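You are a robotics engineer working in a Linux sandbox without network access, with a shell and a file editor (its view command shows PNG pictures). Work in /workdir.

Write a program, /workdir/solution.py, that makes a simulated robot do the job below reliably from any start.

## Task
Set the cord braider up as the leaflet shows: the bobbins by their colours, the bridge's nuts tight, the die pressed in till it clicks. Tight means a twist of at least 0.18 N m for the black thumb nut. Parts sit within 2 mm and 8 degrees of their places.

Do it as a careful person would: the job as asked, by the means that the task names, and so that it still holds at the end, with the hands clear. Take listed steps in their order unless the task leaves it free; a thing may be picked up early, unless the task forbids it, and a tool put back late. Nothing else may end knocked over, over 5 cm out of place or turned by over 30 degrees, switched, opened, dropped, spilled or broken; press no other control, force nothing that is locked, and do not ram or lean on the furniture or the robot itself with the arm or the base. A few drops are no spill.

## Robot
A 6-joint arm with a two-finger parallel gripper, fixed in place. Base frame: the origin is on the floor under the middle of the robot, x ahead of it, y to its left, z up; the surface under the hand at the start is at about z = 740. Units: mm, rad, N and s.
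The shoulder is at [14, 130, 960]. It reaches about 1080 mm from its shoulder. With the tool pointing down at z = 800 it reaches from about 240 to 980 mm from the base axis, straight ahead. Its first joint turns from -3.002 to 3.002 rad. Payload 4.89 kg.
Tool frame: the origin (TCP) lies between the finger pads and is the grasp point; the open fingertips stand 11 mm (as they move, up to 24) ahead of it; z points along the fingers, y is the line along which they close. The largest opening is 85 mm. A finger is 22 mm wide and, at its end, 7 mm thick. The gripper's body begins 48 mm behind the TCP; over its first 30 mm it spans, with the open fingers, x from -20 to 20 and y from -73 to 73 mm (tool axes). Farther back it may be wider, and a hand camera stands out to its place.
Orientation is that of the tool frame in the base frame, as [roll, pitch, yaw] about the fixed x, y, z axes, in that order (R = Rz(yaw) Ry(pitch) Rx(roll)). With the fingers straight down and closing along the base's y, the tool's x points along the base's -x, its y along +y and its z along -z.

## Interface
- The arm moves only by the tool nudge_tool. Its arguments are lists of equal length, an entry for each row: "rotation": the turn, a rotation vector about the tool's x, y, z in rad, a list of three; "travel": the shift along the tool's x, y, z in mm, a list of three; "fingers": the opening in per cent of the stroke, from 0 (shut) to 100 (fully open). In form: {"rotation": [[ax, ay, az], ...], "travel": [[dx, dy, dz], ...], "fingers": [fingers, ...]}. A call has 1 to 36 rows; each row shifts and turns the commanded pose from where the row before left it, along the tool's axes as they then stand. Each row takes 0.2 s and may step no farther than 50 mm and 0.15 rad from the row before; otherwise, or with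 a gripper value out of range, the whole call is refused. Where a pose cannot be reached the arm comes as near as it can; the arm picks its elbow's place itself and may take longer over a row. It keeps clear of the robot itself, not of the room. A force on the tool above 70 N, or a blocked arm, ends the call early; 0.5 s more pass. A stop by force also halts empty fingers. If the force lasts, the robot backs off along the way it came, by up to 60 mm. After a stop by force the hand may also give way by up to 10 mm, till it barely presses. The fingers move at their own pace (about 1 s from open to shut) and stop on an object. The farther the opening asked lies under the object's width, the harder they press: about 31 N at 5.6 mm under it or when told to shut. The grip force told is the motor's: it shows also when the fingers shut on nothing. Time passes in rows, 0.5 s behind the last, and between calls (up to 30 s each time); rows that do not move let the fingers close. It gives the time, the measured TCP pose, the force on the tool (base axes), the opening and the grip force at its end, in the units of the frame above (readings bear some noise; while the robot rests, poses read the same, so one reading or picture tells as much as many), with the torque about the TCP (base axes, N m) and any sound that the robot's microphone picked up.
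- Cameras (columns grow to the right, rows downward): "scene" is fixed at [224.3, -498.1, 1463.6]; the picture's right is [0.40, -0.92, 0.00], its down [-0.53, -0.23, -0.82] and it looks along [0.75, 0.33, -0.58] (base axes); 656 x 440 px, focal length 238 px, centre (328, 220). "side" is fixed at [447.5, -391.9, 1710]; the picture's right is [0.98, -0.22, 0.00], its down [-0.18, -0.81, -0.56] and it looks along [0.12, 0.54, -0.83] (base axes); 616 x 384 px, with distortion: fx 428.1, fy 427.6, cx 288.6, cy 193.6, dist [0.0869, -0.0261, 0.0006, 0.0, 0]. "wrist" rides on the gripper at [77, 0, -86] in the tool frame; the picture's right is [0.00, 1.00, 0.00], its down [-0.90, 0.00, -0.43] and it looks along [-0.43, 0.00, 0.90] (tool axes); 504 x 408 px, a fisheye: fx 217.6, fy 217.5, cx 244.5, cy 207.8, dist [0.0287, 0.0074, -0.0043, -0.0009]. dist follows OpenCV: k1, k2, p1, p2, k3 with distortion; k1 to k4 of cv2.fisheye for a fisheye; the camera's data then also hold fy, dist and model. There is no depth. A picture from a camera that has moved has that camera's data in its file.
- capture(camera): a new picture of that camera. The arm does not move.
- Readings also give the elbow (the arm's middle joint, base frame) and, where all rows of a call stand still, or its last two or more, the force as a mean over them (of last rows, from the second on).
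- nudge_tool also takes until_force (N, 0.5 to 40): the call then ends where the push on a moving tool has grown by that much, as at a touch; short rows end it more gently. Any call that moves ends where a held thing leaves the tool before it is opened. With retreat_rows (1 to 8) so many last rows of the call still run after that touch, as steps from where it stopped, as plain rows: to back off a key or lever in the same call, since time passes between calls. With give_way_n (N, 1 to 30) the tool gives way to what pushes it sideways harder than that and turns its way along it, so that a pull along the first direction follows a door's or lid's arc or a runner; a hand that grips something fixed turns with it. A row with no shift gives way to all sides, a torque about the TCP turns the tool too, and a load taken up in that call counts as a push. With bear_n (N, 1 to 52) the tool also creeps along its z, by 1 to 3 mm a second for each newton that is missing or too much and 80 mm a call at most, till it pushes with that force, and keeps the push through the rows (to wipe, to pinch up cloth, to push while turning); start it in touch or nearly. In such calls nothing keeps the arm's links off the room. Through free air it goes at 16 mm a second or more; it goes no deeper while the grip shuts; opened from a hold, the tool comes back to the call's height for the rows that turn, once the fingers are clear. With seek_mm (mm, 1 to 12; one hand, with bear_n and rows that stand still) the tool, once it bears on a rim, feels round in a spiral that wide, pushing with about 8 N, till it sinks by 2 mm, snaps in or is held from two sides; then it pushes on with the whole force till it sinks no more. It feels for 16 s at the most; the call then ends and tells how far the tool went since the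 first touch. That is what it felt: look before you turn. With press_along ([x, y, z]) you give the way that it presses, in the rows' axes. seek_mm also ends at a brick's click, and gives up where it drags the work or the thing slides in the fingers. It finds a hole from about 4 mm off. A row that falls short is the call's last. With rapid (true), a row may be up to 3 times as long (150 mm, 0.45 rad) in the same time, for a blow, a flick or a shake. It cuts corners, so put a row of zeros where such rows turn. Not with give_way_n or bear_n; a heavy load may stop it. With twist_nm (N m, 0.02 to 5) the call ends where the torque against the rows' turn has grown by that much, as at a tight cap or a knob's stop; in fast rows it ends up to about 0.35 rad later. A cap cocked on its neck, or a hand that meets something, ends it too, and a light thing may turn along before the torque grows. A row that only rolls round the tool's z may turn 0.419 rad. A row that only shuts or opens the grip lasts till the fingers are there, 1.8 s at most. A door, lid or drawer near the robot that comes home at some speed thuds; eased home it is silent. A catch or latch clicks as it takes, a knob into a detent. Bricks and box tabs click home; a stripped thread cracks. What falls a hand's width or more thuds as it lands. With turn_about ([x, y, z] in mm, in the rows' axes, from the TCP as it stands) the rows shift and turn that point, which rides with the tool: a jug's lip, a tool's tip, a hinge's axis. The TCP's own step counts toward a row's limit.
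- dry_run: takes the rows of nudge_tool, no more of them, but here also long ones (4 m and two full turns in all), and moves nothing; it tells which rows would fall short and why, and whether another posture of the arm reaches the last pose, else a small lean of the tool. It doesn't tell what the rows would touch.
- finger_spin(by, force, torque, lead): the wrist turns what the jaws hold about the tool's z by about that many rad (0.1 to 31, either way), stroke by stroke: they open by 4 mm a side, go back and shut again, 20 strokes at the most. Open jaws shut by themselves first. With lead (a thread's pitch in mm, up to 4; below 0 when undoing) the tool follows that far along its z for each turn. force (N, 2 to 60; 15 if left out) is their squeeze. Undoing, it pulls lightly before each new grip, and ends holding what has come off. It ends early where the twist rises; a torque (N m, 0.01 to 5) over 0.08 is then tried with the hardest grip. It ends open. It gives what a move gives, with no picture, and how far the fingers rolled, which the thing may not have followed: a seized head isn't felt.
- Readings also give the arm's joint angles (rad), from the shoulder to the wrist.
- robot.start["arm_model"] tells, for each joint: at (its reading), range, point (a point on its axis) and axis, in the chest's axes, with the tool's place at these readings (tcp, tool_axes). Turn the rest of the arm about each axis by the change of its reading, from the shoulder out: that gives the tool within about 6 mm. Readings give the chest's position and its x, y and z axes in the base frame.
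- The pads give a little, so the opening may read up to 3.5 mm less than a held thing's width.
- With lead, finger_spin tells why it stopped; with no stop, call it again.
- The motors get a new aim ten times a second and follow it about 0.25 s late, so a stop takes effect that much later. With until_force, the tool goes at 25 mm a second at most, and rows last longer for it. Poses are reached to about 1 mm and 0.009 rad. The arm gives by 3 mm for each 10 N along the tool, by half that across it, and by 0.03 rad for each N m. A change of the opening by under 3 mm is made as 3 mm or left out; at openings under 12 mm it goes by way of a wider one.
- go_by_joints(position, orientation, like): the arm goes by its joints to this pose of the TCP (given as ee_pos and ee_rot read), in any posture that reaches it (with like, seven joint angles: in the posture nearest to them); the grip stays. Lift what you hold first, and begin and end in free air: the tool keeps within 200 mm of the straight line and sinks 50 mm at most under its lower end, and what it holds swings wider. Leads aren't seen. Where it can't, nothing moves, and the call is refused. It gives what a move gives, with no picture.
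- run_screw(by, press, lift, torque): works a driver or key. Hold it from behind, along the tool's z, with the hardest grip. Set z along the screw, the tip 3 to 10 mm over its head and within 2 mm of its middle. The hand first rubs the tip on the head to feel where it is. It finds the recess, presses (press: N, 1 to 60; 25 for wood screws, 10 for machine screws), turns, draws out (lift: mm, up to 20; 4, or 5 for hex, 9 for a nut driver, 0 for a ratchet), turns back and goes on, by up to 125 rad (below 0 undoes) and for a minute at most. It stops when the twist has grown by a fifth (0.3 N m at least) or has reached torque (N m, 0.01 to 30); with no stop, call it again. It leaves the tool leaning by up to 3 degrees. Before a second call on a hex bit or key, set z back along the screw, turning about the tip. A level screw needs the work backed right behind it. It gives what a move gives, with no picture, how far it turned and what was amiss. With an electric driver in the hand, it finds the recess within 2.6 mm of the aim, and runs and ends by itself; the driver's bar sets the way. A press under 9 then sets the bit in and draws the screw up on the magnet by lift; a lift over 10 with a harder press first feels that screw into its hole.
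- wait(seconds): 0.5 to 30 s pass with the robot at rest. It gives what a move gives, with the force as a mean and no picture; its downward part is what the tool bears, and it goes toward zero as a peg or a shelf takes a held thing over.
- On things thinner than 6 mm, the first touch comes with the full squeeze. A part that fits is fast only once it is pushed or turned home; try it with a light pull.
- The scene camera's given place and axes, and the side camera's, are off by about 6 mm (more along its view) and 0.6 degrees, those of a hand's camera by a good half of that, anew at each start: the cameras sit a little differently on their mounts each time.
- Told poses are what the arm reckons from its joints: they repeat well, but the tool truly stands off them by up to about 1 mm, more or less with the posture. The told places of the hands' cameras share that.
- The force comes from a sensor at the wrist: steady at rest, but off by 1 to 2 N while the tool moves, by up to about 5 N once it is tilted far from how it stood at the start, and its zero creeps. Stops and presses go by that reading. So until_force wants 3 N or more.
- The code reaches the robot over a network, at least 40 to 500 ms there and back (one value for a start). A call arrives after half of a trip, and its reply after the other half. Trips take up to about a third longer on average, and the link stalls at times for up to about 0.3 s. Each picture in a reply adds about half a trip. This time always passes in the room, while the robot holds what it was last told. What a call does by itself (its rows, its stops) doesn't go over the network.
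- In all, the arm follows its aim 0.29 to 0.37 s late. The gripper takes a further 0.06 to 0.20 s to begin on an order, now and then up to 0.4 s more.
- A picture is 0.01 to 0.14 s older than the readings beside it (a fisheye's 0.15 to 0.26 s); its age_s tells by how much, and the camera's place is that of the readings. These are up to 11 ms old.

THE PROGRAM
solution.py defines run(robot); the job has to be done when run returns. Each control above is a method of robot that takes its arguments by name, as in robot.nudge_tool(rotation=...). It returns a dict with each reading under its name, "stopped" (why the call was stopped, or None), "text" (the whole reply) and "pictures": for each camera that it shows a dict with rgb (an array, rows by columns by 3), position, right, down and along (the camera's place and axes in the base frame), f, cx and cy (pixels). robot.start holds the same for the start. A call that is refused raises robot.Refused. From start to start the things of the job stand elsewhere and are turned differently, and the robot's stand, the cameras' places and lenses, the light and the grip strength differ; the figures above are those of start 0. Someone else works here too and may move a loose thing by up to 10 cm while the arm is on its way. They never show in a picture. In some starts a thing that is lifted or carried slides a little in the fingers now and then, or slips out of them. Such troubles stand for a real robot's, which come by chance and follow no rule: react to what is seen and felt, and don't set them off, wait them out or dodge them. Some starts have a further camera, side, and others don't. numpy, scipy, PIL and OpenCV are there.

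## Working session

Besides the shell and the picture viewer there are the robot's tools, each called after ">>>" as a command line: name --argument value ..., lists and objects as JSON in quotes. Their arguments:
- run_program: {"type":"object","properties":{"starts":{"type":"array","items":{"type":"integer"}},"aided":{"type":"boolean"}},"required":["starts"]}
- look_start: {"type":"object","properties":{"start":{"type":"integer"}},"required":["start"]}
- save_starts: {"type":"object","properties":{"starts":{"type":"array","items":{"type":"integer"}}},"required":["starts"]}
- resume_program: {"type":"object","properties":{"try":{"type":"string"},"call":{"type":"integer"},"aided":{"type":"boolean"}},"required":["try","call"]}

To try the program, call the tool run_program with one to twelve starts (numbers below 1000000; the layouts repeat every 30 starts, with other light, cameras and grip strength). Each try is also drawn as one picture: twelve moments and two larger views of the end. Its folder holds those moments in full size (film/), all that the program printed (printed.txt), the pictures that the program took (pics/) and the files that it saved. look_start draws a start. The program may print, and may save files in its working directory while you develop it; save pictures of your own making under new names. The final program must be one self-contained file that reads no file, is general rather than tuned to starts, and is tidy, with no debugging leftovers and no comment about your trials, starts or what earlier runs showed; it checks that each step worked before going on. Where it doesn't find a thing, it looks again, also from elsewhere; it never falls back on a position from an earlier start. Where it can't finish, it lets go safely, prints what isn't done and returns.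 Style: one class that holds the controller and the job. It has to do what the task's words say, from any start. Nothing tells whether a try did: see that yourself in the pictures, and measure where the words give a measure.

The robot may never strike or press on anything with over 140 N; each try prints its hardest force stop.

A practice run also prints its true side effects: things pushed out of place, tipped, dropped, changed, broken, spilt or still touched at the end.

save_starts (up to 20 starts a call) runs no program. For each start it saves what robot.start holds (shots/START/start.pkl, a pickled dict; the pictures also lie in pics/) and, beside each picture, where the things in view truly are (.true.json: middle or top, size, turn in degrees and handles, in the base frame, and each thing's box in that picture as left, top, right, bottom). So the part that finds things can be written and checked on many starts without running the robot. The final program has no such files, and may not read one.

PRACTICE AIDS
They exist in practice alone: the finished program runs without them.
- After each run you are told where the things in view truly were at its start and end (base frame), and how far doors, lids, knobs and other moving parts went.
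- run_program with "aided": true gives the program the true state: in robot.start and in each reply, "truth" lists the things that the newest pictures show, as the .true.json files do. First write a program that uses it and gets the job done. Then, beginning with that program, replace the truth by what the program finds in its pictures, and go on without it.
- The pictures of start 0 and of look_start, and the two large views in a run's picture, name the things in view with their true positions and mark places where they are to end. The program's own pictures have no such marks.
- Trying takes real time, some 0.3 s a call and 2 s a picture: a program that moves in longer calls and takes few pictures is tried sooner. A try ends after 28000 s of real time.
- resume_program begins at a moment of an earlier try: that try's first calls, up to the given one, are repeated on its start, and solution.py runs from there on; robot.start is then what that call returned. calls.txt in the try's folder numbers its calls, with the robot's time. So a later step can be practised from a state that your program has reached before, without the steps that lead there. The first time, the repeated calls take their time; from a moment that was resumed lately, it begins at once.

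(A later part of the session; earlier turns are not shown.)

```bash
cd /workdir && cat b_job.py | head -420
```

```text
# ---------------------------------------------------------------- the job

# Camera places over the bench: x, y, z, heading and pitch under the horizon in degrees.
MIDDLE_VIEW = (-130, 0, 1090, 0, 64.5)
LEFT_VIEWS = [(-150, 230, 1070, 0, 64.5), (-10, 270, 1070, -40, 66), (-10, 130, 1090, 50, 64.5)]
RIGHT_VIEWS = [(-30, -190, 1080, 70, 64.5), (-120, -230, 1040, 0, 64.5)]
LEAFLET_VIEWS = [(-150, -60, 1010, 0, 38), (40, -90, 1010, 0, 52)]
SPARE_VIEWS = [(-20, -120, 1070, -45, 64.5), (60, 150, 1080, 10, 64.5), (-300, 150, 1070, 0, 70),
               (-300, -150, 1070, 0, 70)]
BRAIDER_VIEWS = [(-70, -100, 1070, 50, 64.5), (-70, 100, 1070, -50, 64.5)]
RESTING_VIEW = (-260, 0, 1200, 0, 64.5)

HEADINGS = turn(np.outer(np.radians(np.arange(0, 360, 10)), Z))
COUNTS = dict({colour: 2 for colour in COLOURS}, bridge=1, nut=2, die=1)
OPEN, PER_CENT = 85.0, 1 / .86
MATCH = .5          # least support for a part to count as seen
TRIES = 24          # handlings of one part before giving up
APPROACH = 65.0     # the hand comes and leaves this far along its axis
THREAD = 6.0        # a nut screws down this far
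TWISTS = (.3,) * 4 + (.22,) * 3     # N m asked of a nut, call by call; less once the pads seem to slip


class BraiderSetup:
    """Drives the arm through the leaflet's steps. A step that goes amiss raises RuntimeError."""

    def __init__(self, robot):
        self.robot = robot
        self.opening, self.heard = OPEN, ''
        self.note(robot.start)
        self.aim = self.tool
        self.shoulder = np.array(robot.start['chest position']) + 60 * np.array(robot.start['chest axes'][0])
        self.mount, self.cast = np.eye(4), None
        self.bench, self.furniture = None, {}
        self.loose, self.seated, self.held, self.target = [], [], None, np.eye(4)
        self.views, self.first_views, self.doubted, self.failed_grasps = [], [], [], []

    # ------------------------------------------------------------ moving

    def note(self, reply):
        self.tool = frame(reply['ee_pos'], Rotation.from_euler('xyz', reply['ee_rot']).as_matrix())
        self.width, self.roll = reply['gripper_width'], reply['joint angles'][-1]
        self.heard += str(reply.get('heard') or '')
        return reply

    def nudge(self, turns, shifts, **options):
        """Runs rows and tells why they stopped, if they did."""
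        fingers = 0.0 if self.held else min(100.0, self.opening * PER_CENT + 1.2 * (self.opening == OPEN))
        reply = self.note(self.robot.nudge_tool(
            rotation=np.asarray(turns, float).tolist(), travel=np.asarray(shifts, float).tolist(),
            fingers=[fingers] * len(turns), **options))
        if self.held and (self.width < max(self.held.width - 8, 2.5) or 'left the tool' in (reply['stopped'] or '')):
            kind, self.held, self.aim = self.held.kind, None, self.tool
            raise RuntimeError(f'the {kind} part is not in the fingers')
        return reply['stopped']

    def stay(self, **options):
        stopped = self.nudge([np.zeros(3)] * (2 if options else 1), [np.zeros(3)] * (2 if options else 1), **options)
        if options:
            self.aim = self.tool
        return stopped

    def follow(self, path, **options):
        for first in range(0, len(path), 36):
            poses = np.concatenate([self.aim[None], path[first:first + 36]])
            steps = np.linalg.inv(poses[:-1]) @ poses[1:]
            stopped = self.nudge(Rotation.from_matrix(steps[:, :3, :3]).as_rotvec(), steps[:, :3, 3], **options)
            self.aim = self.tool if stopped else poses[-1]
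            if stopped:
                return stopped
        return None

    def line(self, goal, **options):
        return self.follow(between(self.aim, goal, self.shoulder), **options)

    def line_up(self, goal):
        """Goes to a pose in free air and takes out what the arm stands off it."""
        for _ in range(2):
            self.aim = self.tool
            self.line(goal)
            if apart(self.tool, goal) < .7 and abs(self.tool - goal)[:3, :3].max() < .005:
                break

    def set_opening(self, opening):
        self.held, self.opening = None, opening
        self.stay()

    def travel(self, goal, opening=None):
        """Goes to a pose by the lowest way that keeps clear of everything known, and sets the opening."""
        self.aim = self.tool
        opening = self.opening if opening is None else opening
        path, split = self.route(goal, opening)
        stopped = self.follow(path[:split])
        if not stopped and opening != self.opening:
            self.set_opening(opening)
        stopped = stopped or self.follow(path[split:])
        if stopped or apart(self.tool, goal) > 8:
            raise RuntimeError(f'the arm stopped on its way ({stopped})')

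    # ------------------------------------------------------------ planning

    def on_bench(self, pose):
        """A pose's place in the bench frame."""
        return carry(np.linalg.inv(self.bench), pose[:3, 3])

    def on_braider(self, pose):
        return math.hypot(*self.on_bench(pose)[:2]) < 135 and pose[2, 3] > BASE_TOP

    def spindles(self):
        """The spindles' places on the floor, counterclockwise from the leaflet's side."""
        angles = np.radians(22.5 + 45 * np.arange(8))
        return self.bench @ frame(SPINDLE_RING * np.c_[np.cos(angles), np.sin(angles), 0 * angles])

    def nut_seats(self):
        return [self.bench @ frame((0, y, BRIDGE_TOP - SHAPES['nut'].low)) for y in (-POST_Y, POST_Y)]

    def neighbours(self):
        """Solids round what stands to the right of the work: a board, the parts on it and another leaflet."""
        return [block(self.bench, (-150, -900, TABLE), (132, NEIGHBOUR_Y + 3, 780)),
                block(self.bench, (-60, -900, TABLE), (132, NEIGHBOUR_Y - 10, 830)),
                block(self.bench @ self.leaflet_guess(155, NEIGHBOUR_Y - 290), (-160, -235, -150), (155, 235, 4))]

    def obstacles(self, without=()):
        """Everything known as solids, the table first."""
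        bench = self.bench
        solids = [block(bench, (-900, -1500, 0), (900, 900, TABLE)),
                  block(bench, (-1500, WALL_Y, 0), (900, 900, 2500)), *self.neighbours(),
                  block(bench, (-110, -135, TABLE), (110, 135, BASE_TOP)), rod(bench, 105, TABLE, DISC)]
        for side in (-1, 1):
            solids += [rod(bench, 7, TABLE, SHOULDER, 0, side * POST_Y),
                       rod(bench, 3, SHOULDER - 6, STUD_TOP, 0, side * POST_Y)]
            solids += [rod(bench, 11, TABLE - 17, TABLE + 5, x, side * 143) for x in (-75, 75)]
        for spindle in self.spindles():
            solids += [rod(spindle, 11, DISC - 10, CARRIER_TOP), rod(spindle, 4, DISC, SPINDLE_TOP)]
        for name, pose in self.furniture.items():
            if name == 'leaflet':
                solids.append(block(pose, (-160, -215, -80), (155, 215, 4)))
            elif name == 'bobbin_board':
                solids += solids_of(name, pose) + [rod(pose, 4, 0, 18, *peg)
                                                   for peg in lattice((-99, -33, 33, 99), (-32, 32))]
            else:
                solids += solids_of(name, pose) + [block(pose, (39, -45, 0), (71, -13, 14))]
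                solids += [block(pose, (x - 8, 9, 0), (x + 8, 45, 14)) for x in (-65, 65)]
        if 'leaflet' not in self.furniture:
            solids.append(block(bench @ self.leaflet_guess(150, 0), (-160, -350, -80), (155, 350, 4)))
        return solids + solids_of_parts(other_than(self.loose + self.seated, *without))

    def room(self, tools, opening, solids, laden=False):
        """The gap that arm and hand keep at each tool pose; negative where they touch or can't reach."""
        spheres = hand_spheres(opening)
        if laden:
            spheres = np.r_[spheres, spheres_of(solids_of(self.held.kind, self.held.grip))]
        arm, links = posture(tools, self.shoulder), arm_spheres()
        room = np.where((arm.spare > 0) & (abs(arm.roll) < 2.95), 0.0, -99.0)
        for some in (spheres[::-7], spheres):
            able = room > -7
            if able.any():
                centres = [carry(tools[able], some[:, :3]), arm.end[able, None] + links[:, :4] @ arm.ways[able]]
                room[able] = gaps(np.concatenate(centres, 1), np.r_[some[:, 3], links[:, 4]], solids)
        return room

    def way_round(self, start, goal, radius):
        """Points that lead a carried part low round the braider's front and up beside its seat."""
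        if not radius or self.on_braider(start) or not self.on_braider(goal):
            return []
        first, last = (np.clip(math.atan2(y, -x), -2, 2) for x, y, _ in map(self.on_bench, (start, goal)))
        angles = np.linspace(first, np.clip(first, -1.2, 1.2) if self.held.kind == 'die' else last, 8)[[*range(8), -1]]
        return carry(self.bench, np.c_[-radius * np.cos(angles), radius * np.sin(angles),
                                       [start[2, 3]] * 8 + [max(start[2, 3], goal[2, 3])]])

    def route(self, goal, opening):
        """Tool poses from here to a goal, and after how many of them there is room to change the opening."""
        start, home, solids = self.aim, carry(self.bench, (-200, 0, 0)), self.obstacles()
        before, after = (self.held.width,) * 2 if self.held else (self.opening, opening)

        def raised(pose, height, pull):
            toward = (home - pose[:3, 3]) * (1, 1, 0)
            return shifted(pose, Z * max(height - pose[2, 3], 0) + unit(toward) * min(pull, np.linalg.norm(toward)))

        laden = bool(self.held)
        ends = [(pose, self.room(pose[None], width, solids, laden)[0])
                for pose, width in ((start, before), (goal, after))]
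        heights = (0, 835, 870, 910, 950, 990, 1040, 1100)
        detours = laden and self.held.kind != 'bridge' and self.on_braider(goal)
        courses = [*itertools.product(heights, (185, 230) if detours else ()), *itertools.product(heights, [0])]
        best = Record(slack=-4.0, path=None)
        for backs, pulls, (height, radius) in itertools.product(
                ((0, 0), (70, 0), (0, 70)), ((0, 0), (70, 70), (180, 0), (0, 180), (180, 180), (500, 500)), courses):
            out, over = backed(start, backs[0]), backed(goal, backs[1])
            corners = [start, out, raised(out, height, pulls[0]), raised(over, height, pulls[1]), over, goal]
            legs = [between(a, b, self.shoulder, self.way_round(a, b, radius))
                    for a, b in zip(corners, corners[1:]) if abs(a - b).max() > 1e-6] or [goal[None]]
            path = np.concatenate([np.concatenate([leg, leg[-1:]]) for leg in legs])[:-1]
            checked = np.repeat(np.concatenate([start[None], path]), 2, 0)[:-1]
            checked[1::2, :3, 3] = (checked[1::2] + path)[:, :3, 3] / 2
            needed = np.minimum(15, np.minimum(*(room + .1 * np.linalg.norm((checked - pose)[:, :3, 3], axis=1)
                                                 for pose, room in ends)))
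            slack = {width: self.room(checked, width, solids, laden) - needed for width in {before, after}}
            slacks = np.minimum(np.minimum.accumulate(slack[before]), np.minimum.accumulate(slack[after][::-1])[::-1])
            slacks = np.minimum(slacks[::2], 0)
            if slacks.max() > best.slack:
                best = Record(slack=slacks.max(), path=path, split=int(slacks.argmax()))
            if best.slack > -1:
                break
        if best.path is None:
            raise RuntimeError('no clear way for the arm')
        return best.path, best.split

    def choose(self, tools, costs, room_of):
        """Index of the tool pose with the least cost, counting scant room as a cost; None if none is free."""
        arm = posture(tools, self.shoulder)
        costs = costs + .6 * np.maximum(abs(arm.roll) - 1.6, 0) + .05 * np.maximum(25 - arm.spare, 0)
        order = np.argsort(costs)
        order = order[((arm.spare > 0) & (abs(arm.roll) < 2.9) & np.isfinite(costs))[order]]
        best, best_cost = None, math.inf
        for first in range(0, len(order), 120):
            batch = order[first:first + 120]
            if costs[batch[0]] >= best_cost:
                break
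            room = room_of(batch)
            total = np.where(room > 0, costs[batch] + 6 * np.exp(-np.maximum(room, 0) / 3), math.inf)
            if total.min() < best_cost:
                best, best_cost = batch[total.argmin()], total.min()
        return best

    def least_room(self, stages):
        """The least room for each of some hand moves over their stages (tool poses, opening, solids)."""
        room = self.room(*stages[0])
        for tools, opening, solids in stages[1:]:
            free = room > 0
            if free.any():
                room[free] = np.minimum(room[free], self.room(tools[free], opening, solids))
        return room

    def work_room(self, tools, width, opening, solids, lift):
        """Least room while the hand comes along its axis, shuts or opens, and rises by a lift."""
        return self.least_room([(backed(tools, back), opening, solids) for back in (0, 20, 40, APPROACH)]
                               + [(shifted(tools, Z * lift * share), width, solids) for share in (0, .5, 1)])

    def plan_grasp(self, part, without=(), purposes=('seat', 'raise')):
        """The best way to take a part, as if some others were gone; None if the hand has no room."""
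        kind, solids = part.kind, self.obstacles([part, *without])
        if kind == 'bridge':
            pose = part.pose
            families = [(bridge_grips(purpose), spare, (0,)) for purpose in purposes for spare in (11, 6)]
        else:
            lean = lean_of(part.pose[:3, 2] * (-1 if kind in COLOURS and part.pose[2, 2] < 0 else 1))
            pose = frame(part.pose[:3, 3], turn(lean) @ turn(Z * math.atan2(-lean[0], lean[1])))
            families = [(side_grips(kind, 7.5), 11, (0,)), (side_grips(kind, 2.5), 6, (0,))]
            families += [(end_grips(), spare, (0,)) for spare in (11, 6) if kind in COLOURS]
            families += [(side_grips(kind, 5), 12, (-.3, -.17, .17, .3))]
        pinned = tilt_of(pose) < 25 and kind in COLOURS
        lifts = [50, 20 if pinned else 6]
        if self.on_braider(pose) and (pinned or kind == 'bridge'):
            lifts = [SPINDLE_TOP - CARRIER_TOP + 8 if pinned else max(STUD_TOP + 25 - pose[2, 3], 50)]
        for (family, spare, skews), lift in itertools.product(families, lifts):
            width, pad = family.width, frame(Z * (fingertip(family.width) - 8))
            skewed = pad @ frame(axes=turn(np.outer(skews, X))) @ np.linalg.inv(pad)
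            tools = (pose @ family.grips[:, None] @ skewed).reshape(-1, 4, 4)
            lean = 180 - tilt_of(tools)
            costs = (np.add.outer(family.costs, 10 * np.abs(skews)).ravel() + (lean / 35) ** 2 + 6 * abs(tools[:, 2, 1])
                     + np.where((lean > 75) | (abs(tools[:, 2, 1]) > .8), math.inf, 0)
                     + sum(15 * kinship(tools, failed) for failed in self.failed_grasps))
            best = self.choose(tools, costs, lambda i: self.work_room(tools[i], width, width + spare, solids, lift))
            if best is not None:
                index = best // len(skews)
                return Record(part=part, tool=tools[best], grip=np.linalg.inv(family.grips[index]), lift=lift,
                              width=width, opening=width + spare, tilt=family.tilts[index], seats=family.seats[index])
        return None

    def plan_put(self, places, lift, costs=0.0):
        """The best of some poses for the held part that the hand can bring it to from above."""
        tools, solids = places @ np.linalg.inv(self.held.grip), self.obstacles()
        width, swing = self.held.width, np.linalg.norm((tools - self.tool)[:, :3, :3], axis=(1, 2))
        costs = costs + .4 * swing + np.where(tools[:, 2, 2] < 0, 0, math.inf)
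        best = self.choose(tools, costs, lambda i: self.work_room(tools[i], width, width + 11, solids, lift))
        return None if best is None else places[best]

    def plan_slide(self, part):
        """First and last tool pose of a move with the shut fingers that gets a part into the open.

        The bridge is drawn lengthwise by its top; other parts are pushed from the side.
        """
        count, random = 6000, np.random.default_rng(len(self.loose) + int(abs(part.pose[0, 3]) * 10))
        body, others = spheres_of(solids_of(part.kind, part.pose)), self.obstacles([part])
        bottom, radius = (body[:, 2] - body[:, 3]).min(), body[0, 3]
        walls = [s for s in others if s.pose[2, 3] + abs(s.pose[2, :3]) @ s.half > bottom + 6]
        if part.kind == 'bridge':
            along = random.choice((-1, 1), (count, 1)) * part.pose[:3, 0]
            ways = turn(np.outer(np.arctan2(along[:, 1], along[:, 0]) + random.normal(0, .1, count), Z))
            runs = random.uniform(40, 220, (count, 1))
            tips = part.pose[:3, 3] + along * random.uniform(20, 126, (count, 1)) + Z * (radius + 8)
        else:
            ways, runs = turn(np.outer(random.uniform(0, 2 * math.pi, count), Z)), random.uniform(12, 45, (count, 1))
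            tips = body[random.integers(len(body), size=count), :3] + np.einsum('nij,nj->ni', ways, random.uniform(
                (-radius - 22, -.6 * radius, -.6 * radius), (-radius / 2 - 7, .6 * radius, .7 * radius), (count, 3)))
        moves = ways[:, :, 0] * runs
        axes = (turn(random.normal(0, .4, (count, 3)) * (1, 1, 0)) @ ways
                @ turn(np.outer(random.integers(4, size=count) * math.pi / 2, Z)) @ DOWN)
        firsts = backed(frame(tips, axes), fingertip(0))
        lasts = shifted(firsts, moves + 8 * unit(moves))
        some, ends = body[::1 + len(body) // 25], part.pose[:3, 3] + moves
        squeeze = np.min([gaps(some[:, :3] + share * moves[:, None], some[:, 3], walls, 5)
                          for share in (.3, .6, 1)], 0) - min(gaps(some[None, :, :3], some[:, 3], walls)[0], 0)
        costs = (-np.minimum(distances(ends, walls), 40) / 4 + np.maximum(-squeeze, 0) + runs[:, 0] / runs.max()
                 + (tips[:, 2] - part.pose[2, 3]) / 10 + np.linalg.norm(ends - self.shoulder, axis=1) / 30
                 + np.where(carry(np.linalg.inv(self.bench), ends)[:, 0] > FRONT_X + 170, 0, math.inf))
        solids = self.obstacles()
        best = self.choose(firsts, costs + ((180 - tilt_of(firsts)) / 30) ** 2, lambda i: self.least_room(
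            [(backed(firsts[i], back), 0, solids) for back in (0, 15, 35, APPROACH)]
            + [(backed(lasts[i], 40), 0, others)]
            + [(firsts[i] + share * (lasts[i] - firsts[i]), 0, others) for share in (.25, .5, .75, 1)]))
        return None if best is None else (firsts[best], lasts[best])

    # ------------------------------------------------------------ looking

    def look(self):
        """A settled picture from the wrist camera."""
        self.note(self.robot.wait(seconds=.5))
        reply = self.robot.capture(camera='wrist')
        self.heard += str(reply.get('heard') or '')
        view = make_view(reply['pictures']['wrist'])
        view.tool, view.pose, view.cast = self.tool, view.told @ self.mount, self.cast
        mask_hand(view, self.tool, self.width)
        return view

    def tool_for_camera(self, position, heading, pitch):
        """The tool pose that puts the camera at a point, with heading on the bench and pitch in degrees."""
        camera = np.array([77.0, 0, -86])
        axes = self.bench[:3, :3] @ turn(Z * math.radians(heading)) @ turn(Y * math.radians(pitch - 64.5)) @ DOWN
        return frame(position - axes @ camera, axes)

    def tour(self, stations):
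        """Pictures from those of the stations that the arm can take up."""
        views = []
        for *place, heading, pitch in stations:
            tools = np.array([self.tool_for_camera(carry(self.bench, place + back * X), heading * share, pitch)
                              for back in (0, -50, -100) for share in (1, .6)])
            free = np.flatnonzero(self.room(tools, OPEN, self.obstacles()) > 10)
            if len(free):
                self.travel(tools[free[0]], OPEN)
                views.append(self.look())
        return views

    def spot_braider(self, pictures):
        """Score and rough bench frame from the braider's green base."""
        best, pitch, corner = (-1.0, None), 5.0, np.array([-500.0, -1200.0])
        xs, ys = np.arange(corner[0], 1250, pitch), np.arange(corner[1], 1200, pitch)
        points = lattice(xs, ys, [BASE_TOP - 4]).reshape(len(xs), len(ys), 3)
        for view in map(make_view, pictures):
            ahead = (points - view.pose[:3, 3]) @ view.pose[:3, 2] > 100
            green = sample(likeness(view, 'green'), project(view, points)) * ahead
            score, place, yaw = find_rectangle(green, pitch, (220, 270), 105)
            place = np.r_[place + corner, 0]
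            if score > best[0]:
                best = score, frame(place, turn(Z * (yaw + math.pi * (turn(Z * yaw)[:, 0] @ place < 0))))
        return best

    def find_braider(self):
        """Finds the braider, calibrates the wrist camera on it, and keeps the pictures of the bench."""
        pictures, start = self.robot.start['pictures'].values(), self.tool
        for swing in (0, .5, -.5, 1, -1):
            if swing:
                about = frame(self.shoulder) @ frame(axes=turn(Z * swing)) @ frame(-self.shoulder)
                self.line(about @ start)
                pictures = [self.robot.capture(camera=name)['pictures'][name] for name in ('wrist', 'scene')]
            score, self.bench = self.spot_braider(pictures)
            views = self.tour([MIDDLE_VIEW]) if score > .35 else []
            score, disc = lock_disc(views[0], shifted(self.bench, Z * DISC), 45, 10) if views else (0, None)
            if score > .18:
                self.bench = shifted(disc, -Z * DISC)
                views = self.tour(LEFT_VIEWS[::-1]) + views + self.tour(RIGHT_VIEWS + LEAFLET_VIEWS)
                disc, mount, misfit = calibrate(views, disc)
                if misfit < .4:
                    self.bench, self.mount, self.views = shifted(disc, -Z * disc[2, 3]), mount, views
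                    self.take_cast()
                    return
            if views:
                self.travel(start)
        raise RuntimeError('the braider was not found')

    def take_cast(self):
        """Takes the camera's colour cast from the bare table in front of the braider."""
        points = carry(self.bench, lattice(np.arange(-300, -130, 10), np.arange(-150, 150, 10), [TABLE]))[None]
        logs = np.concatenate([np.log(sample(view.rgb, pixels)[sample(view.clear, pixels) > .9] + 4)
                               for view in self.views for pixels in [project(view, points)]])
        self.cast = np.median(logs - logs.mean(1, keepdims=True), 0)
        for view in self.views:
            view.cast = self.cast

    @staticmethod
    def leaflet_guess(x, y):
        """The leaflet's pose on the bench, with its lower edge's middle at x, y."""
        return frame((x, y, TABLE), turn(-Y * LEAFLET_LEAN)) @ frame(X * SHAPES['leaflet'].size[0] / 2)

    def find_furniture(self):
        """Finds the two boards that the parts are kept on, and the leaflet."""
        for name, y_range in (('bobbin_board', (100, WALL_Y)), ('bridge_board', (NEIGHBOUR_Y + 10, -100))):
            pitch, size = 3.0, SHAPES[name].size
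            xs, ys = np.arange(-450, 330, pitch), np.arange(*y_range, pitch)
            points = carry(self.bench, lattice(xs, ys, [TABLE + size[2]])).reshape(len(xs), len(ys), 3)
            _, place, yaw = find_rectangle(paint_map(self.views, PAINT[name], points), pitch, size[:2])
            yaw = (yaw + math.pi / 2) % math.pi - math.pi / 2
            pose = self.bench @ frame((xs[0] + place[0], ys[0] + place[1], TABLE + size[2] / 2), turn(Z * yaw))
            views = best_views(self.views, pose[:3, 3], 3)
            if views:
                pose = refine(views, name, pose, freedom([5 * X, 5 * Y], [.03 * Z]), (6, 3, 1.5, .5))[0]
                if support(views, name, pose) > .25:
                    self.furniture[name] = pose
        views = self.views[-2:] + self.views[:3]
        guesses = self.bench @ np.array([self.leaflet_guess(x, y) for x, y in
                                         lattice(np.arange(130, 220, 6), np.arange(-200, 200, 8))])
        pose = guesses[merit(views, 'leaflet', guesses, 8).argmax()]
        self.furniture['leaflet'] = refine(views, 'leaflet', pose, freedom([6 * X, 6 * Y], [.03 * Z]), (8, 4, 2))[0]

    def read_leaflet(self):
        """The colour for each spindle, from the leaflet's picture of the braider from above."""
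        views, pose = self.views[-1:], self.furniture['leaflet'] @ frame((-103, -101, 0))
        for distance in (210, 170, 240, None):
```

```bash
cd /workdir && sed -n 420,720p b_job.py
```

```text
        for distance in (210, 170, 240, None):
            pose = refine(views, 'plan', pose, freedom(5 * pose[:3, :2].T), (4, 2, 1))[0]
            angles = np.radians(22.5 + 45 * np.arange(8))
            spots = (23 * np.c_[np.cos(angles), np.sin(angles), 0 * angles])[:, None] + lattice((-1, 1), (-1, 1), [0])
            logs = np.log(sample(balance(views[0])[0], project(views[0], carry(pose, spots))).mean(1))
            hues = -np.diff(logs, axis=1)
            hues -= np.array(HUES['paper'][:2])
            misfit = np.array([np.linalg.norm(hues - .6 * np.array(HUES[colour][:2]), axis=1) for colour in COLOURS])
            pattern = misfit.argmin(0)
            if (np.bincount(pattern, minlength=4) == 2).all():
                return [COLOURS[i] for i in pattern]
            if distance:
                place = self.on_bench(pose) + distance * np.array([-.6, 0, .8])
                views = self.tour([(*place, 0, 52)]) or views
        raise RuntimeError('the leaflet could not be read')

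    def unhidden(self, views, point, without=()):
        """The views without what posts, spindles and known parts hide at a point."""
        slender = [s for s in self.obstacles(without) if np.sort(s.half)[1] < 16 and apart(s.pose, frame(point)) < 250
                   and distances(point[None], [s])[0] > 1]
        return [shaded(view, spheres_of(slender), point) for view in views] if slender else views

    def missing(self, kind):
        return COUNTS[kind] - sum(part.kind == kind for part in self.loose + self.seated)

    def search_bridge(self, least):
        """Adds the bridge, if the kept pictures show it well enough: on the table, on its rests, or anywhere."""
        xs, ys = np.arange(FRONT_X, 300, 6.0), np.arange(NEIGHBOUR_Y - 60, WALL_Y, 6.0)
        points = carry(self.bench, lattice(np.arange(TABLE + 6, STUD_TOP + 20, 7), xs, ys)[:, [1, 2, 0]])
        paint, found = paint_map(self.views, 'bridge', points.reshape(-1, len(ys), 3)).ravel(), []
        for height, span, count in ((BRIDGE_REST, 4, 120), (TABLE + 4, 4, 120), (TABLE, math.inf, 250)):
            strongest = points[np.argsort(-paint * (abs(points[:, 2] - height - 2) < span))[:count]]
            views = best_views(self.views, np.median(strongest, 0), 4)
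            if len(views) > 1:
                pose = fit_bridge(views, strongest)
                match = support(views, 'bridge', pose)
                found.append(Record(kind='bridge', pose=pose, match=match, checked=tilt_of(pose) < .1 and match > .68))
        self.loose += sorted((part for part in found if part.match > least), key=lambda part: -part.match)[:1]

    def likely_spots(self, kind, everywhere):
        """Points where the pictures show a blob of a part's paint, with its strength; new blobs count more."""
        bobbin, parts = kind in COLOURS, self.loose + self.seated
        xs, ys = np.arange(-480, 340, 4.0), np.arange(NEIGHBOUR_Y - 120 * everywhere, WALL_Y - 12, 4.0)
        zs = np.arange(755, 890 if everywhere else 780, 11) if bobbin else np.arange(749, 920 if everywhere else 760, 8)
        covers, spots = spheres_of(solids_of_parts(parts)) if parts and everywhere else np.zeros((0, 4)), []
        for z in zs:
            points = carry(self.bench, lattice(xs, ys, [z])).reshape(len(xs), len(ys), 3)
            views = [shaded(view, covers[covers[:, 2] > z - 4]) for view in self.views]
            peaks = blobs(views, kind, points)
            if everywhere and self.first_views:
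                peaks -= .7 * np.maximum(blobs(self.first_views, kind, points), 0)
            spots.append(np.c_[points[peaks > .1], peaks[peaks > .1]])
        return np.concatenate(spots)

    def search(self, kind, everywhere, least):
        """Adds the loose turned parts of a kind that the kept pictures show with at least some trust.

        Trust is the pictures' support, less what was there from the first and what has led to trouble.
        """
        shape, missing, found = SHAPES[kind], self.missing(kind), []
        closed = [block(self.furniture['leaflet'], (-175, -222, -150), (155, 222, 8)), *self.neighbours(),
                  block(self.bench, (-112, -137, 0), (112, 137, BASE_TOP if everywhere else 900))]
        closed += solids_of_parts(part for part in self.loose + self.seated if part.kind != 'bridge')
        bearers, reach = self.obstacles(), max(shape.radius, shape.high)

        def possible(points):
            return (distances(points, closed) > 3) & (distances(points - Z * (reach + 2), bearers) < .7 * reach)

        spots = self.likely_spots(kind, everywhere)
        spots = spots[possible(spots[:, :3])]
        for _ in range(missing + 3 + 5 * everywhere):
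            if not len(spots) or sum(part.trust > MATCH + .15 for part in found) >= missing:
                break
            point = spots[spots[:, 3].argmax(), :3]
            spots = spots[distances(spots[:, :3], [rod(frame(point), 17, -33, 33)]) > 0]
            views = best_views(self.unhidden(self.views, point), point, 4)
            if len(views) < 2:
                continue
            pose = fit_part(views, kind, point, 3)
            match, earlier = support(views, kind, pose), best_views(self.first_views, point, 4)
            trust = (match - .6 * max(support(earlier, kind, pose) - .2 if earlier else 0, 0)
                     - .06 * sum(apart(pose, other) < 20 for other in self.doubted))
            if trust > least and possible(pose[None, :3, 3])[0] and all(apart(pose, f.pose) > 18 for f in found):
                found.append(Record(kind=kind, pose=pose, match=match, trust=trust,
                                    checked=kind in COLOURS and tilt_of(pose) < 1))
                spots = spots[distances(spots[:, :3], solids_of(kind, pose)) > 13]
        self.loose += sorted(found, key=lambda part: -part.trust)[:missing]

    def take_stock(self):
        """Finds all loose parts in the kept pictures, and looks from more places for any that are missing."""
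        self.loose = []
        for everywhere, stations, least in ((False, [], .61), (True, BRAIDER_VIEWS, .61), (True, SPARE_VIEWS, .33)):
            if any(map(self.missing, COUNTS)):
                self.views += self.tour(stations)
            for kind in filter(self.missing, COUNTS):
                if kind == 'bridge':
                    self.search_bridge(max(least, MATCH - .1))
                else:
                    self.search(kind, everywhere, min(least, MATCH) if kind in COLOURS else least)
        if self.loose and not self.first_views:
            self.first_views = [shaded(view, spheres_of(solids_of_parts(self.loose))) for view in self.views]

    def look_round(self):
        self.views = self.tour(LEFT_VIEWS[::-1] + [MIDDLE_VIEW] + RIGHT_VIEWS)
        self.take_stock()

    def inspect(self, part):
        """Looks at a part closely from up to three sides and fits its pose anew."""
        middle, solids, views, self.target = part.pose[:3, 3], self.obstacles(), [], part.pose
        headings, pitches, ranges = lattice(np.arange(-180, 180, 15), (45, 55, 64.5, 78), (170, 210, 260)).T
        sights = np.c_[np.cos(np.radians(headings)), np.sin(np.radians(headings)), -np.tan(np.radians(pitches))]
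        sights = unit(sights) @ self.bench[:3, :3].T
        tools = np.array([self.tool_for_camera(middle - d * s, h, p)
                          for d, s, h, p in zip(ranges, sights, headings, pitches)])
        lines = middle - sights[:, None] * np.arange(20, 170, 10)[:, None]
        costs = (np.maximum(10 - gaps(lines, np.zeros(15), self.obstacles([part])), 0) / 2
                 + (ranges - 170) / 40 + abs(pitches - 45) / 20)
        for _ in range(3):
            swing = np.linalg.norm((tools - self.tool)[:, :3, :3], axis=(1, 2))
            best = self.choose(tools, costs + .4 * swing, lambda i: self.room(tools[i], OPEN, solids) - 8)
            if best is None:
                break
            self.travel(tools[best], OPEN)
            views.append(self.look())
            costs = costs + 3 * np.maximum(np.cos(np.radians(headings - headings[best])), 0) ** 2
        part.checked = True
        if views:
            views = self.unhidden(views, middle, [part])
            if part.kind == 'bridge':
                part.pose = fit_bridge(views, carry(part.pose, lattice(np.arange(-120, 121, 20), [0], [0])))
            else:
                part.pose = fit_part(views, part.kind, middle, 16)
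            if support(views, part.kind, part.pose) < min(part.match, MATCH) - .07:
                raise RuntimeError(f'the {part.kind} part is not where it was')

    def sees(self, part):
        """A part's pose as a new picture shows it near the known one, or None if it isn't there."""
        kind, middle = part.kind, part.pose[:3, 3]
        views = self.unhidden([self.look()], middle, [part])
        shifts = 2 * turn(lean_of(unit(views[0].pose[:3, 3] - middle)))[:, :2].T
        fit = refine(views, kind, part.pose, freedom(shifts, [.01 * Z] * (kind == 'bridge')))[0]
        is_there = support(views, kind, fit) > min(MATCH - .12, .63 * part.match) and apart(fit, part.pose) < 5
        return fit if is_there else None

    def check_grip(self):
        """Measures how far the held part has slid in the fingers; tells whether that is much."""
        view, held = self.look(), self.held
        pose, (x, y) = self.tool @ held.grip, self.tool[:3, :2].T
        downs = unit(np.array([-Z + y[2] * y, self.tool[:3, :3] @ held.down]))
        slides = np.arange(-1.5, 26 if held.kind in COLOURS else 10, .5)
        poses = shifted(pose, (downs[:, None] * slides[:, None]).reshape(-1, 3))
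        fit = poses[(merit([view], held.kind, poses, 1) - np.tile(abs(slides), 2) / 4).argmax()]
        if held.kind == 'bridge':
            fit = refine([view], 'bridge', fit, freedom([x], [.04 * y]), (2, 1, .5))[0]
        held.grip = np.linalg.inv(self.tool) @ fit
        return apart(fit, pose) > 4 or fit[:3, 2] @ pose[:3, 2] < math.cos(.06)

    # ------------------------------------------------------------ handling

    def pick(self, grasp):
        """Takes a loose part and lifts it."""
        part = grasp.part
        self.target = part.pose
        self.travel(backed(grasp.tool, APPROACH), grasp.opening)
        pose = self.sees(part)
        self.loose, self.seated = other_than(self.loose, part), other_than(self.seated, part)
        if pose is None:
            raise RuntimeError(f'the {part.kind} part is not where it was')
        tool = pose @ np.linalg.inv(part.pose) @ grasp.tool
        self.failed_grasps.append(tool)
        self.line_up(backed(tool, 32))
        if self.line(tool, until_force=6) and apart(self.tool, tool) > 3:
            raise RuntimeError(f'the hand met something over the {part.kind} part')
        grip = shifted(grasp.grip, carry(np.linalg.inv(self.tool), tool[:3, 3]) * (1, 0, 1))
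        self.held = Record(kind=part.kind, width=grasp.width, grip=grip, tilt=grasp.tilt, down=-tool[2, :3] * (1, 0, 1))
        self.stay()
        if self.width > grasp.width + 4:
            raise RuntimeError(f'the {part.kind} part is askew in the fingers')
        stopped = self.line(shifted(self.aim, Z * grasp.lift), until_force=20)
        if stopped or grasp.lift < 50 and self.line(backed(self.aim, APPROACH), until_force=20):
            self.let_go()
            raise RuntimeError(f'the {part.kind} part is caught')
        self.failed_grasps.pop()

    def poses_for(self, position, tilt=0.0, most=1.3):
        """Poses at a place for the held part, turned all ways about the vertical, the fingers side by side.

        The part comes as near to a tilt in degrees as a greatest lean of the hand allows.
        """
        grip = self.held.grip
        if self.held.kind == 'bridge':
            rolls = np.radians((tilt, -tilt, 180 + tilt, 180 - tilt))
            return frame(position, (HEADINGS[:, None] @ turn(np.outer(rolls, X))).reshape(-1, 3, 3))
        pitch = math.atan2(grip[0, 2], -grip[2, 2])
        if self.held.kind in COLOURS and abs(pitch) > math.pi / 2:
            pitch -= math.copysign(math.pi, pitch)
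        lean = 0.0 if abs(grip[1, 2]) > .7 else pitch - math.copysign(math.radians(tilt), pitch)
        return frame(position, HEADINGS @ turn(Y * np.clip(lean, -most, most)) @ DOWN @ grip[:3, :3])

    def height_over(self, place):
        return (self.tool @ self.held.grip)[2, 3] - place[2, 3]

    def lower(self, place, force=4):
        """Lowers the held part toward a place till it touches; gives how far over the place it then is."""
        self.line(shifted(place @ np.linalg.inv(self.held.grip), -7 * Z), until_force=force)
        return self.height_over(place)

    def feel_in(self, place, force):
        """Feels the held part onto its pin or into its hole; gives how far over the place it then is."""
        self.stay(bear_n=force, seek_mm=4, press_along=(-self.tool[2, :3]).tolist())
        return self.height_over(place)

    def let_go(self):
        self.set_opening(self.held.width + 11)
        self.line(backed(self.aim, APPROACH))

    def table_places(self, rise, most_lean=0.0):
        """Poses for the held part at a rise over the free table before the braider, and what each costs."""
        kind = self.held.kind
        spots = carry(self.bench, lattice((-180, -220, -260), np.arange(-200, 250, 40), [0]))
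        places = np.concatenate([self.poses_for(spot, self.held.tilt, most_lean) for spot in spots])
        places[:, 2, 3] = TABLE + rise + reach_down(kind, places)
        body = spheres_of(solids_of(kind, np.eye(4)))
        body = body[::1 + len(body) // 15]
        free = gaps(carry(places, body[:, :3]), body[:, 3], self.obstacles()[1:], 80.0)
        costs = np.linalg.norm((places - self.tool)[:, :3, 3], axis=1) / 200 + (80 - free) / 10
        return places[free > 15], costs[free > 15]

    def plan_spot(self):
        """A pose for the held part on, or just over, a free spot of the table."""
        for most_lean, rise in itertools.product((1.3, 1.05, .8, 0), (2, 8, 16)):
            places, costs = self.table_places(rise, most_lean)
            place = self.plan_put(places, 40, costs)
            if place is not None:
                return place
        raise RuntimeError(f'there is no spot for the {self.held.kind} part')

    def set_down(self):
        """Sets the held part on the table, to be taken anew."""
        self.check_grip()
        kind, place = self.held.kind, self.plan_spot()
        self.travel(shifted(place, 25 * Z) @ np.linalg.inv(self.held.grip))
        self.lower(shifted(place, -13 * Z), 3)
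        pose = self.tool @ self.held.grip
        self.let_go()
        if kind == 'bridge':
            self.look_round()
        else:
            self.loose.append(Record(kind=kind, pose=pose, match=1, checked=False))

    def lay_over(self):
        """Lays the bridge, held near one end, on its other side.

        It is stood on its far end, past upright, and swung down, so that it pivots between the pads.
        """
        grip, (places, costs) = self.held.grip, self.table_places(0)
        pads = carry(np.linalg.inv(grip), Z * (fingertip(self.held.width) - 7))
        end, side = -np.sign(pads[0]), -np.sign(grip[2, 2])
        upturned = places[:, 2, 2] * side < 0
        foot = frame((end * 132, 0, -side * SHAPES['bridge'].low))
        stages = np.array([places[upturned] @ foot @ frame(axes=turn(-Y * end * side * slope)) @ np.linalg.inv(foot)
                           for slope in np.radians(np.linspace(65, 2, 8))])
        tools, arcs = stages[0] @ np.linalg.inv(grip), carry(stages, pads[None])[:, :, 0]
        uprights = turn(-lean_of(-tools[:, :3, 2])) @ tools[:, :3, :3]
        lasts, solids = backed(frame(arcs[-1], uprights), fingertip(self.held.width) - 7), self.obstacles()
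        best = self.choose(tools, costs[upturned], lambda i: self.least_room(
            [(tools[i], OPEN, solids), (shifted(lasts[i], 3 * Z), OPEN / 2, solids)]))
        if best is None:
            raise RuntimeError('there is no room to turn the bridge over')
        self.travel(shifted(tools[best], 20 * Z))
        self.line(shifted(tools[best], -10 * Z), until_force=3)
        offsets = np.linspace(tools[best, :3, 3] - arcs[0, best], lasts[best, :3, 3] - arcs[-1, best], len(arcs))
        self.follow(between(self.aim, lasts[best], self.shoulder, (arcs[:, best] + offsets)[1:-1]), until_force=15)
        self.let_go()
        self.look_round()

    def make_way(self, part):
        """Gives the hand room at a part: moves a loose one that is in the way, or slides the part free."""
        others, self.target = other_than(self.loose, part), part.pose
        wanted = self.plan_grasp(part, others) if others else None
        for other in others if wanted else []:
            solids = solids_of(other.kind, other.pose)
            if self.work_room(wanted.tool[None], wanted.width, wanted.opening, solids, wanted.lift)[0] < 1:
                grasp = self.plan_grasp(other)
                if grasp:
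                    self.pick(grasp)
                    return self.set_down()
        slide = self.plan_slide(part)
        over = other_than(self.fitted_on_top(), part)
        if slide is None and over and self.on_braider(part.pose):
            return self.take_off(over[0])
        if slide is None:
            raise RuntimeError(f'the hand has no room at the {part.kind} part')
        first, last = slide
        self.travel(backed(first, APPROACH), 0)
        self.line_up(backed(first, 32))
        if not self.line(first, until_force=6) or apart(self.tool, first) < 10:
            if part.kind != 'bridge':
                self.line(last, until_force=12)
            elif self.line(shifted(self.aim, -16 * Z), until_force=3):
                steps = np.linspace(0, (last - first)[:3, 3], 31)[1:]
```

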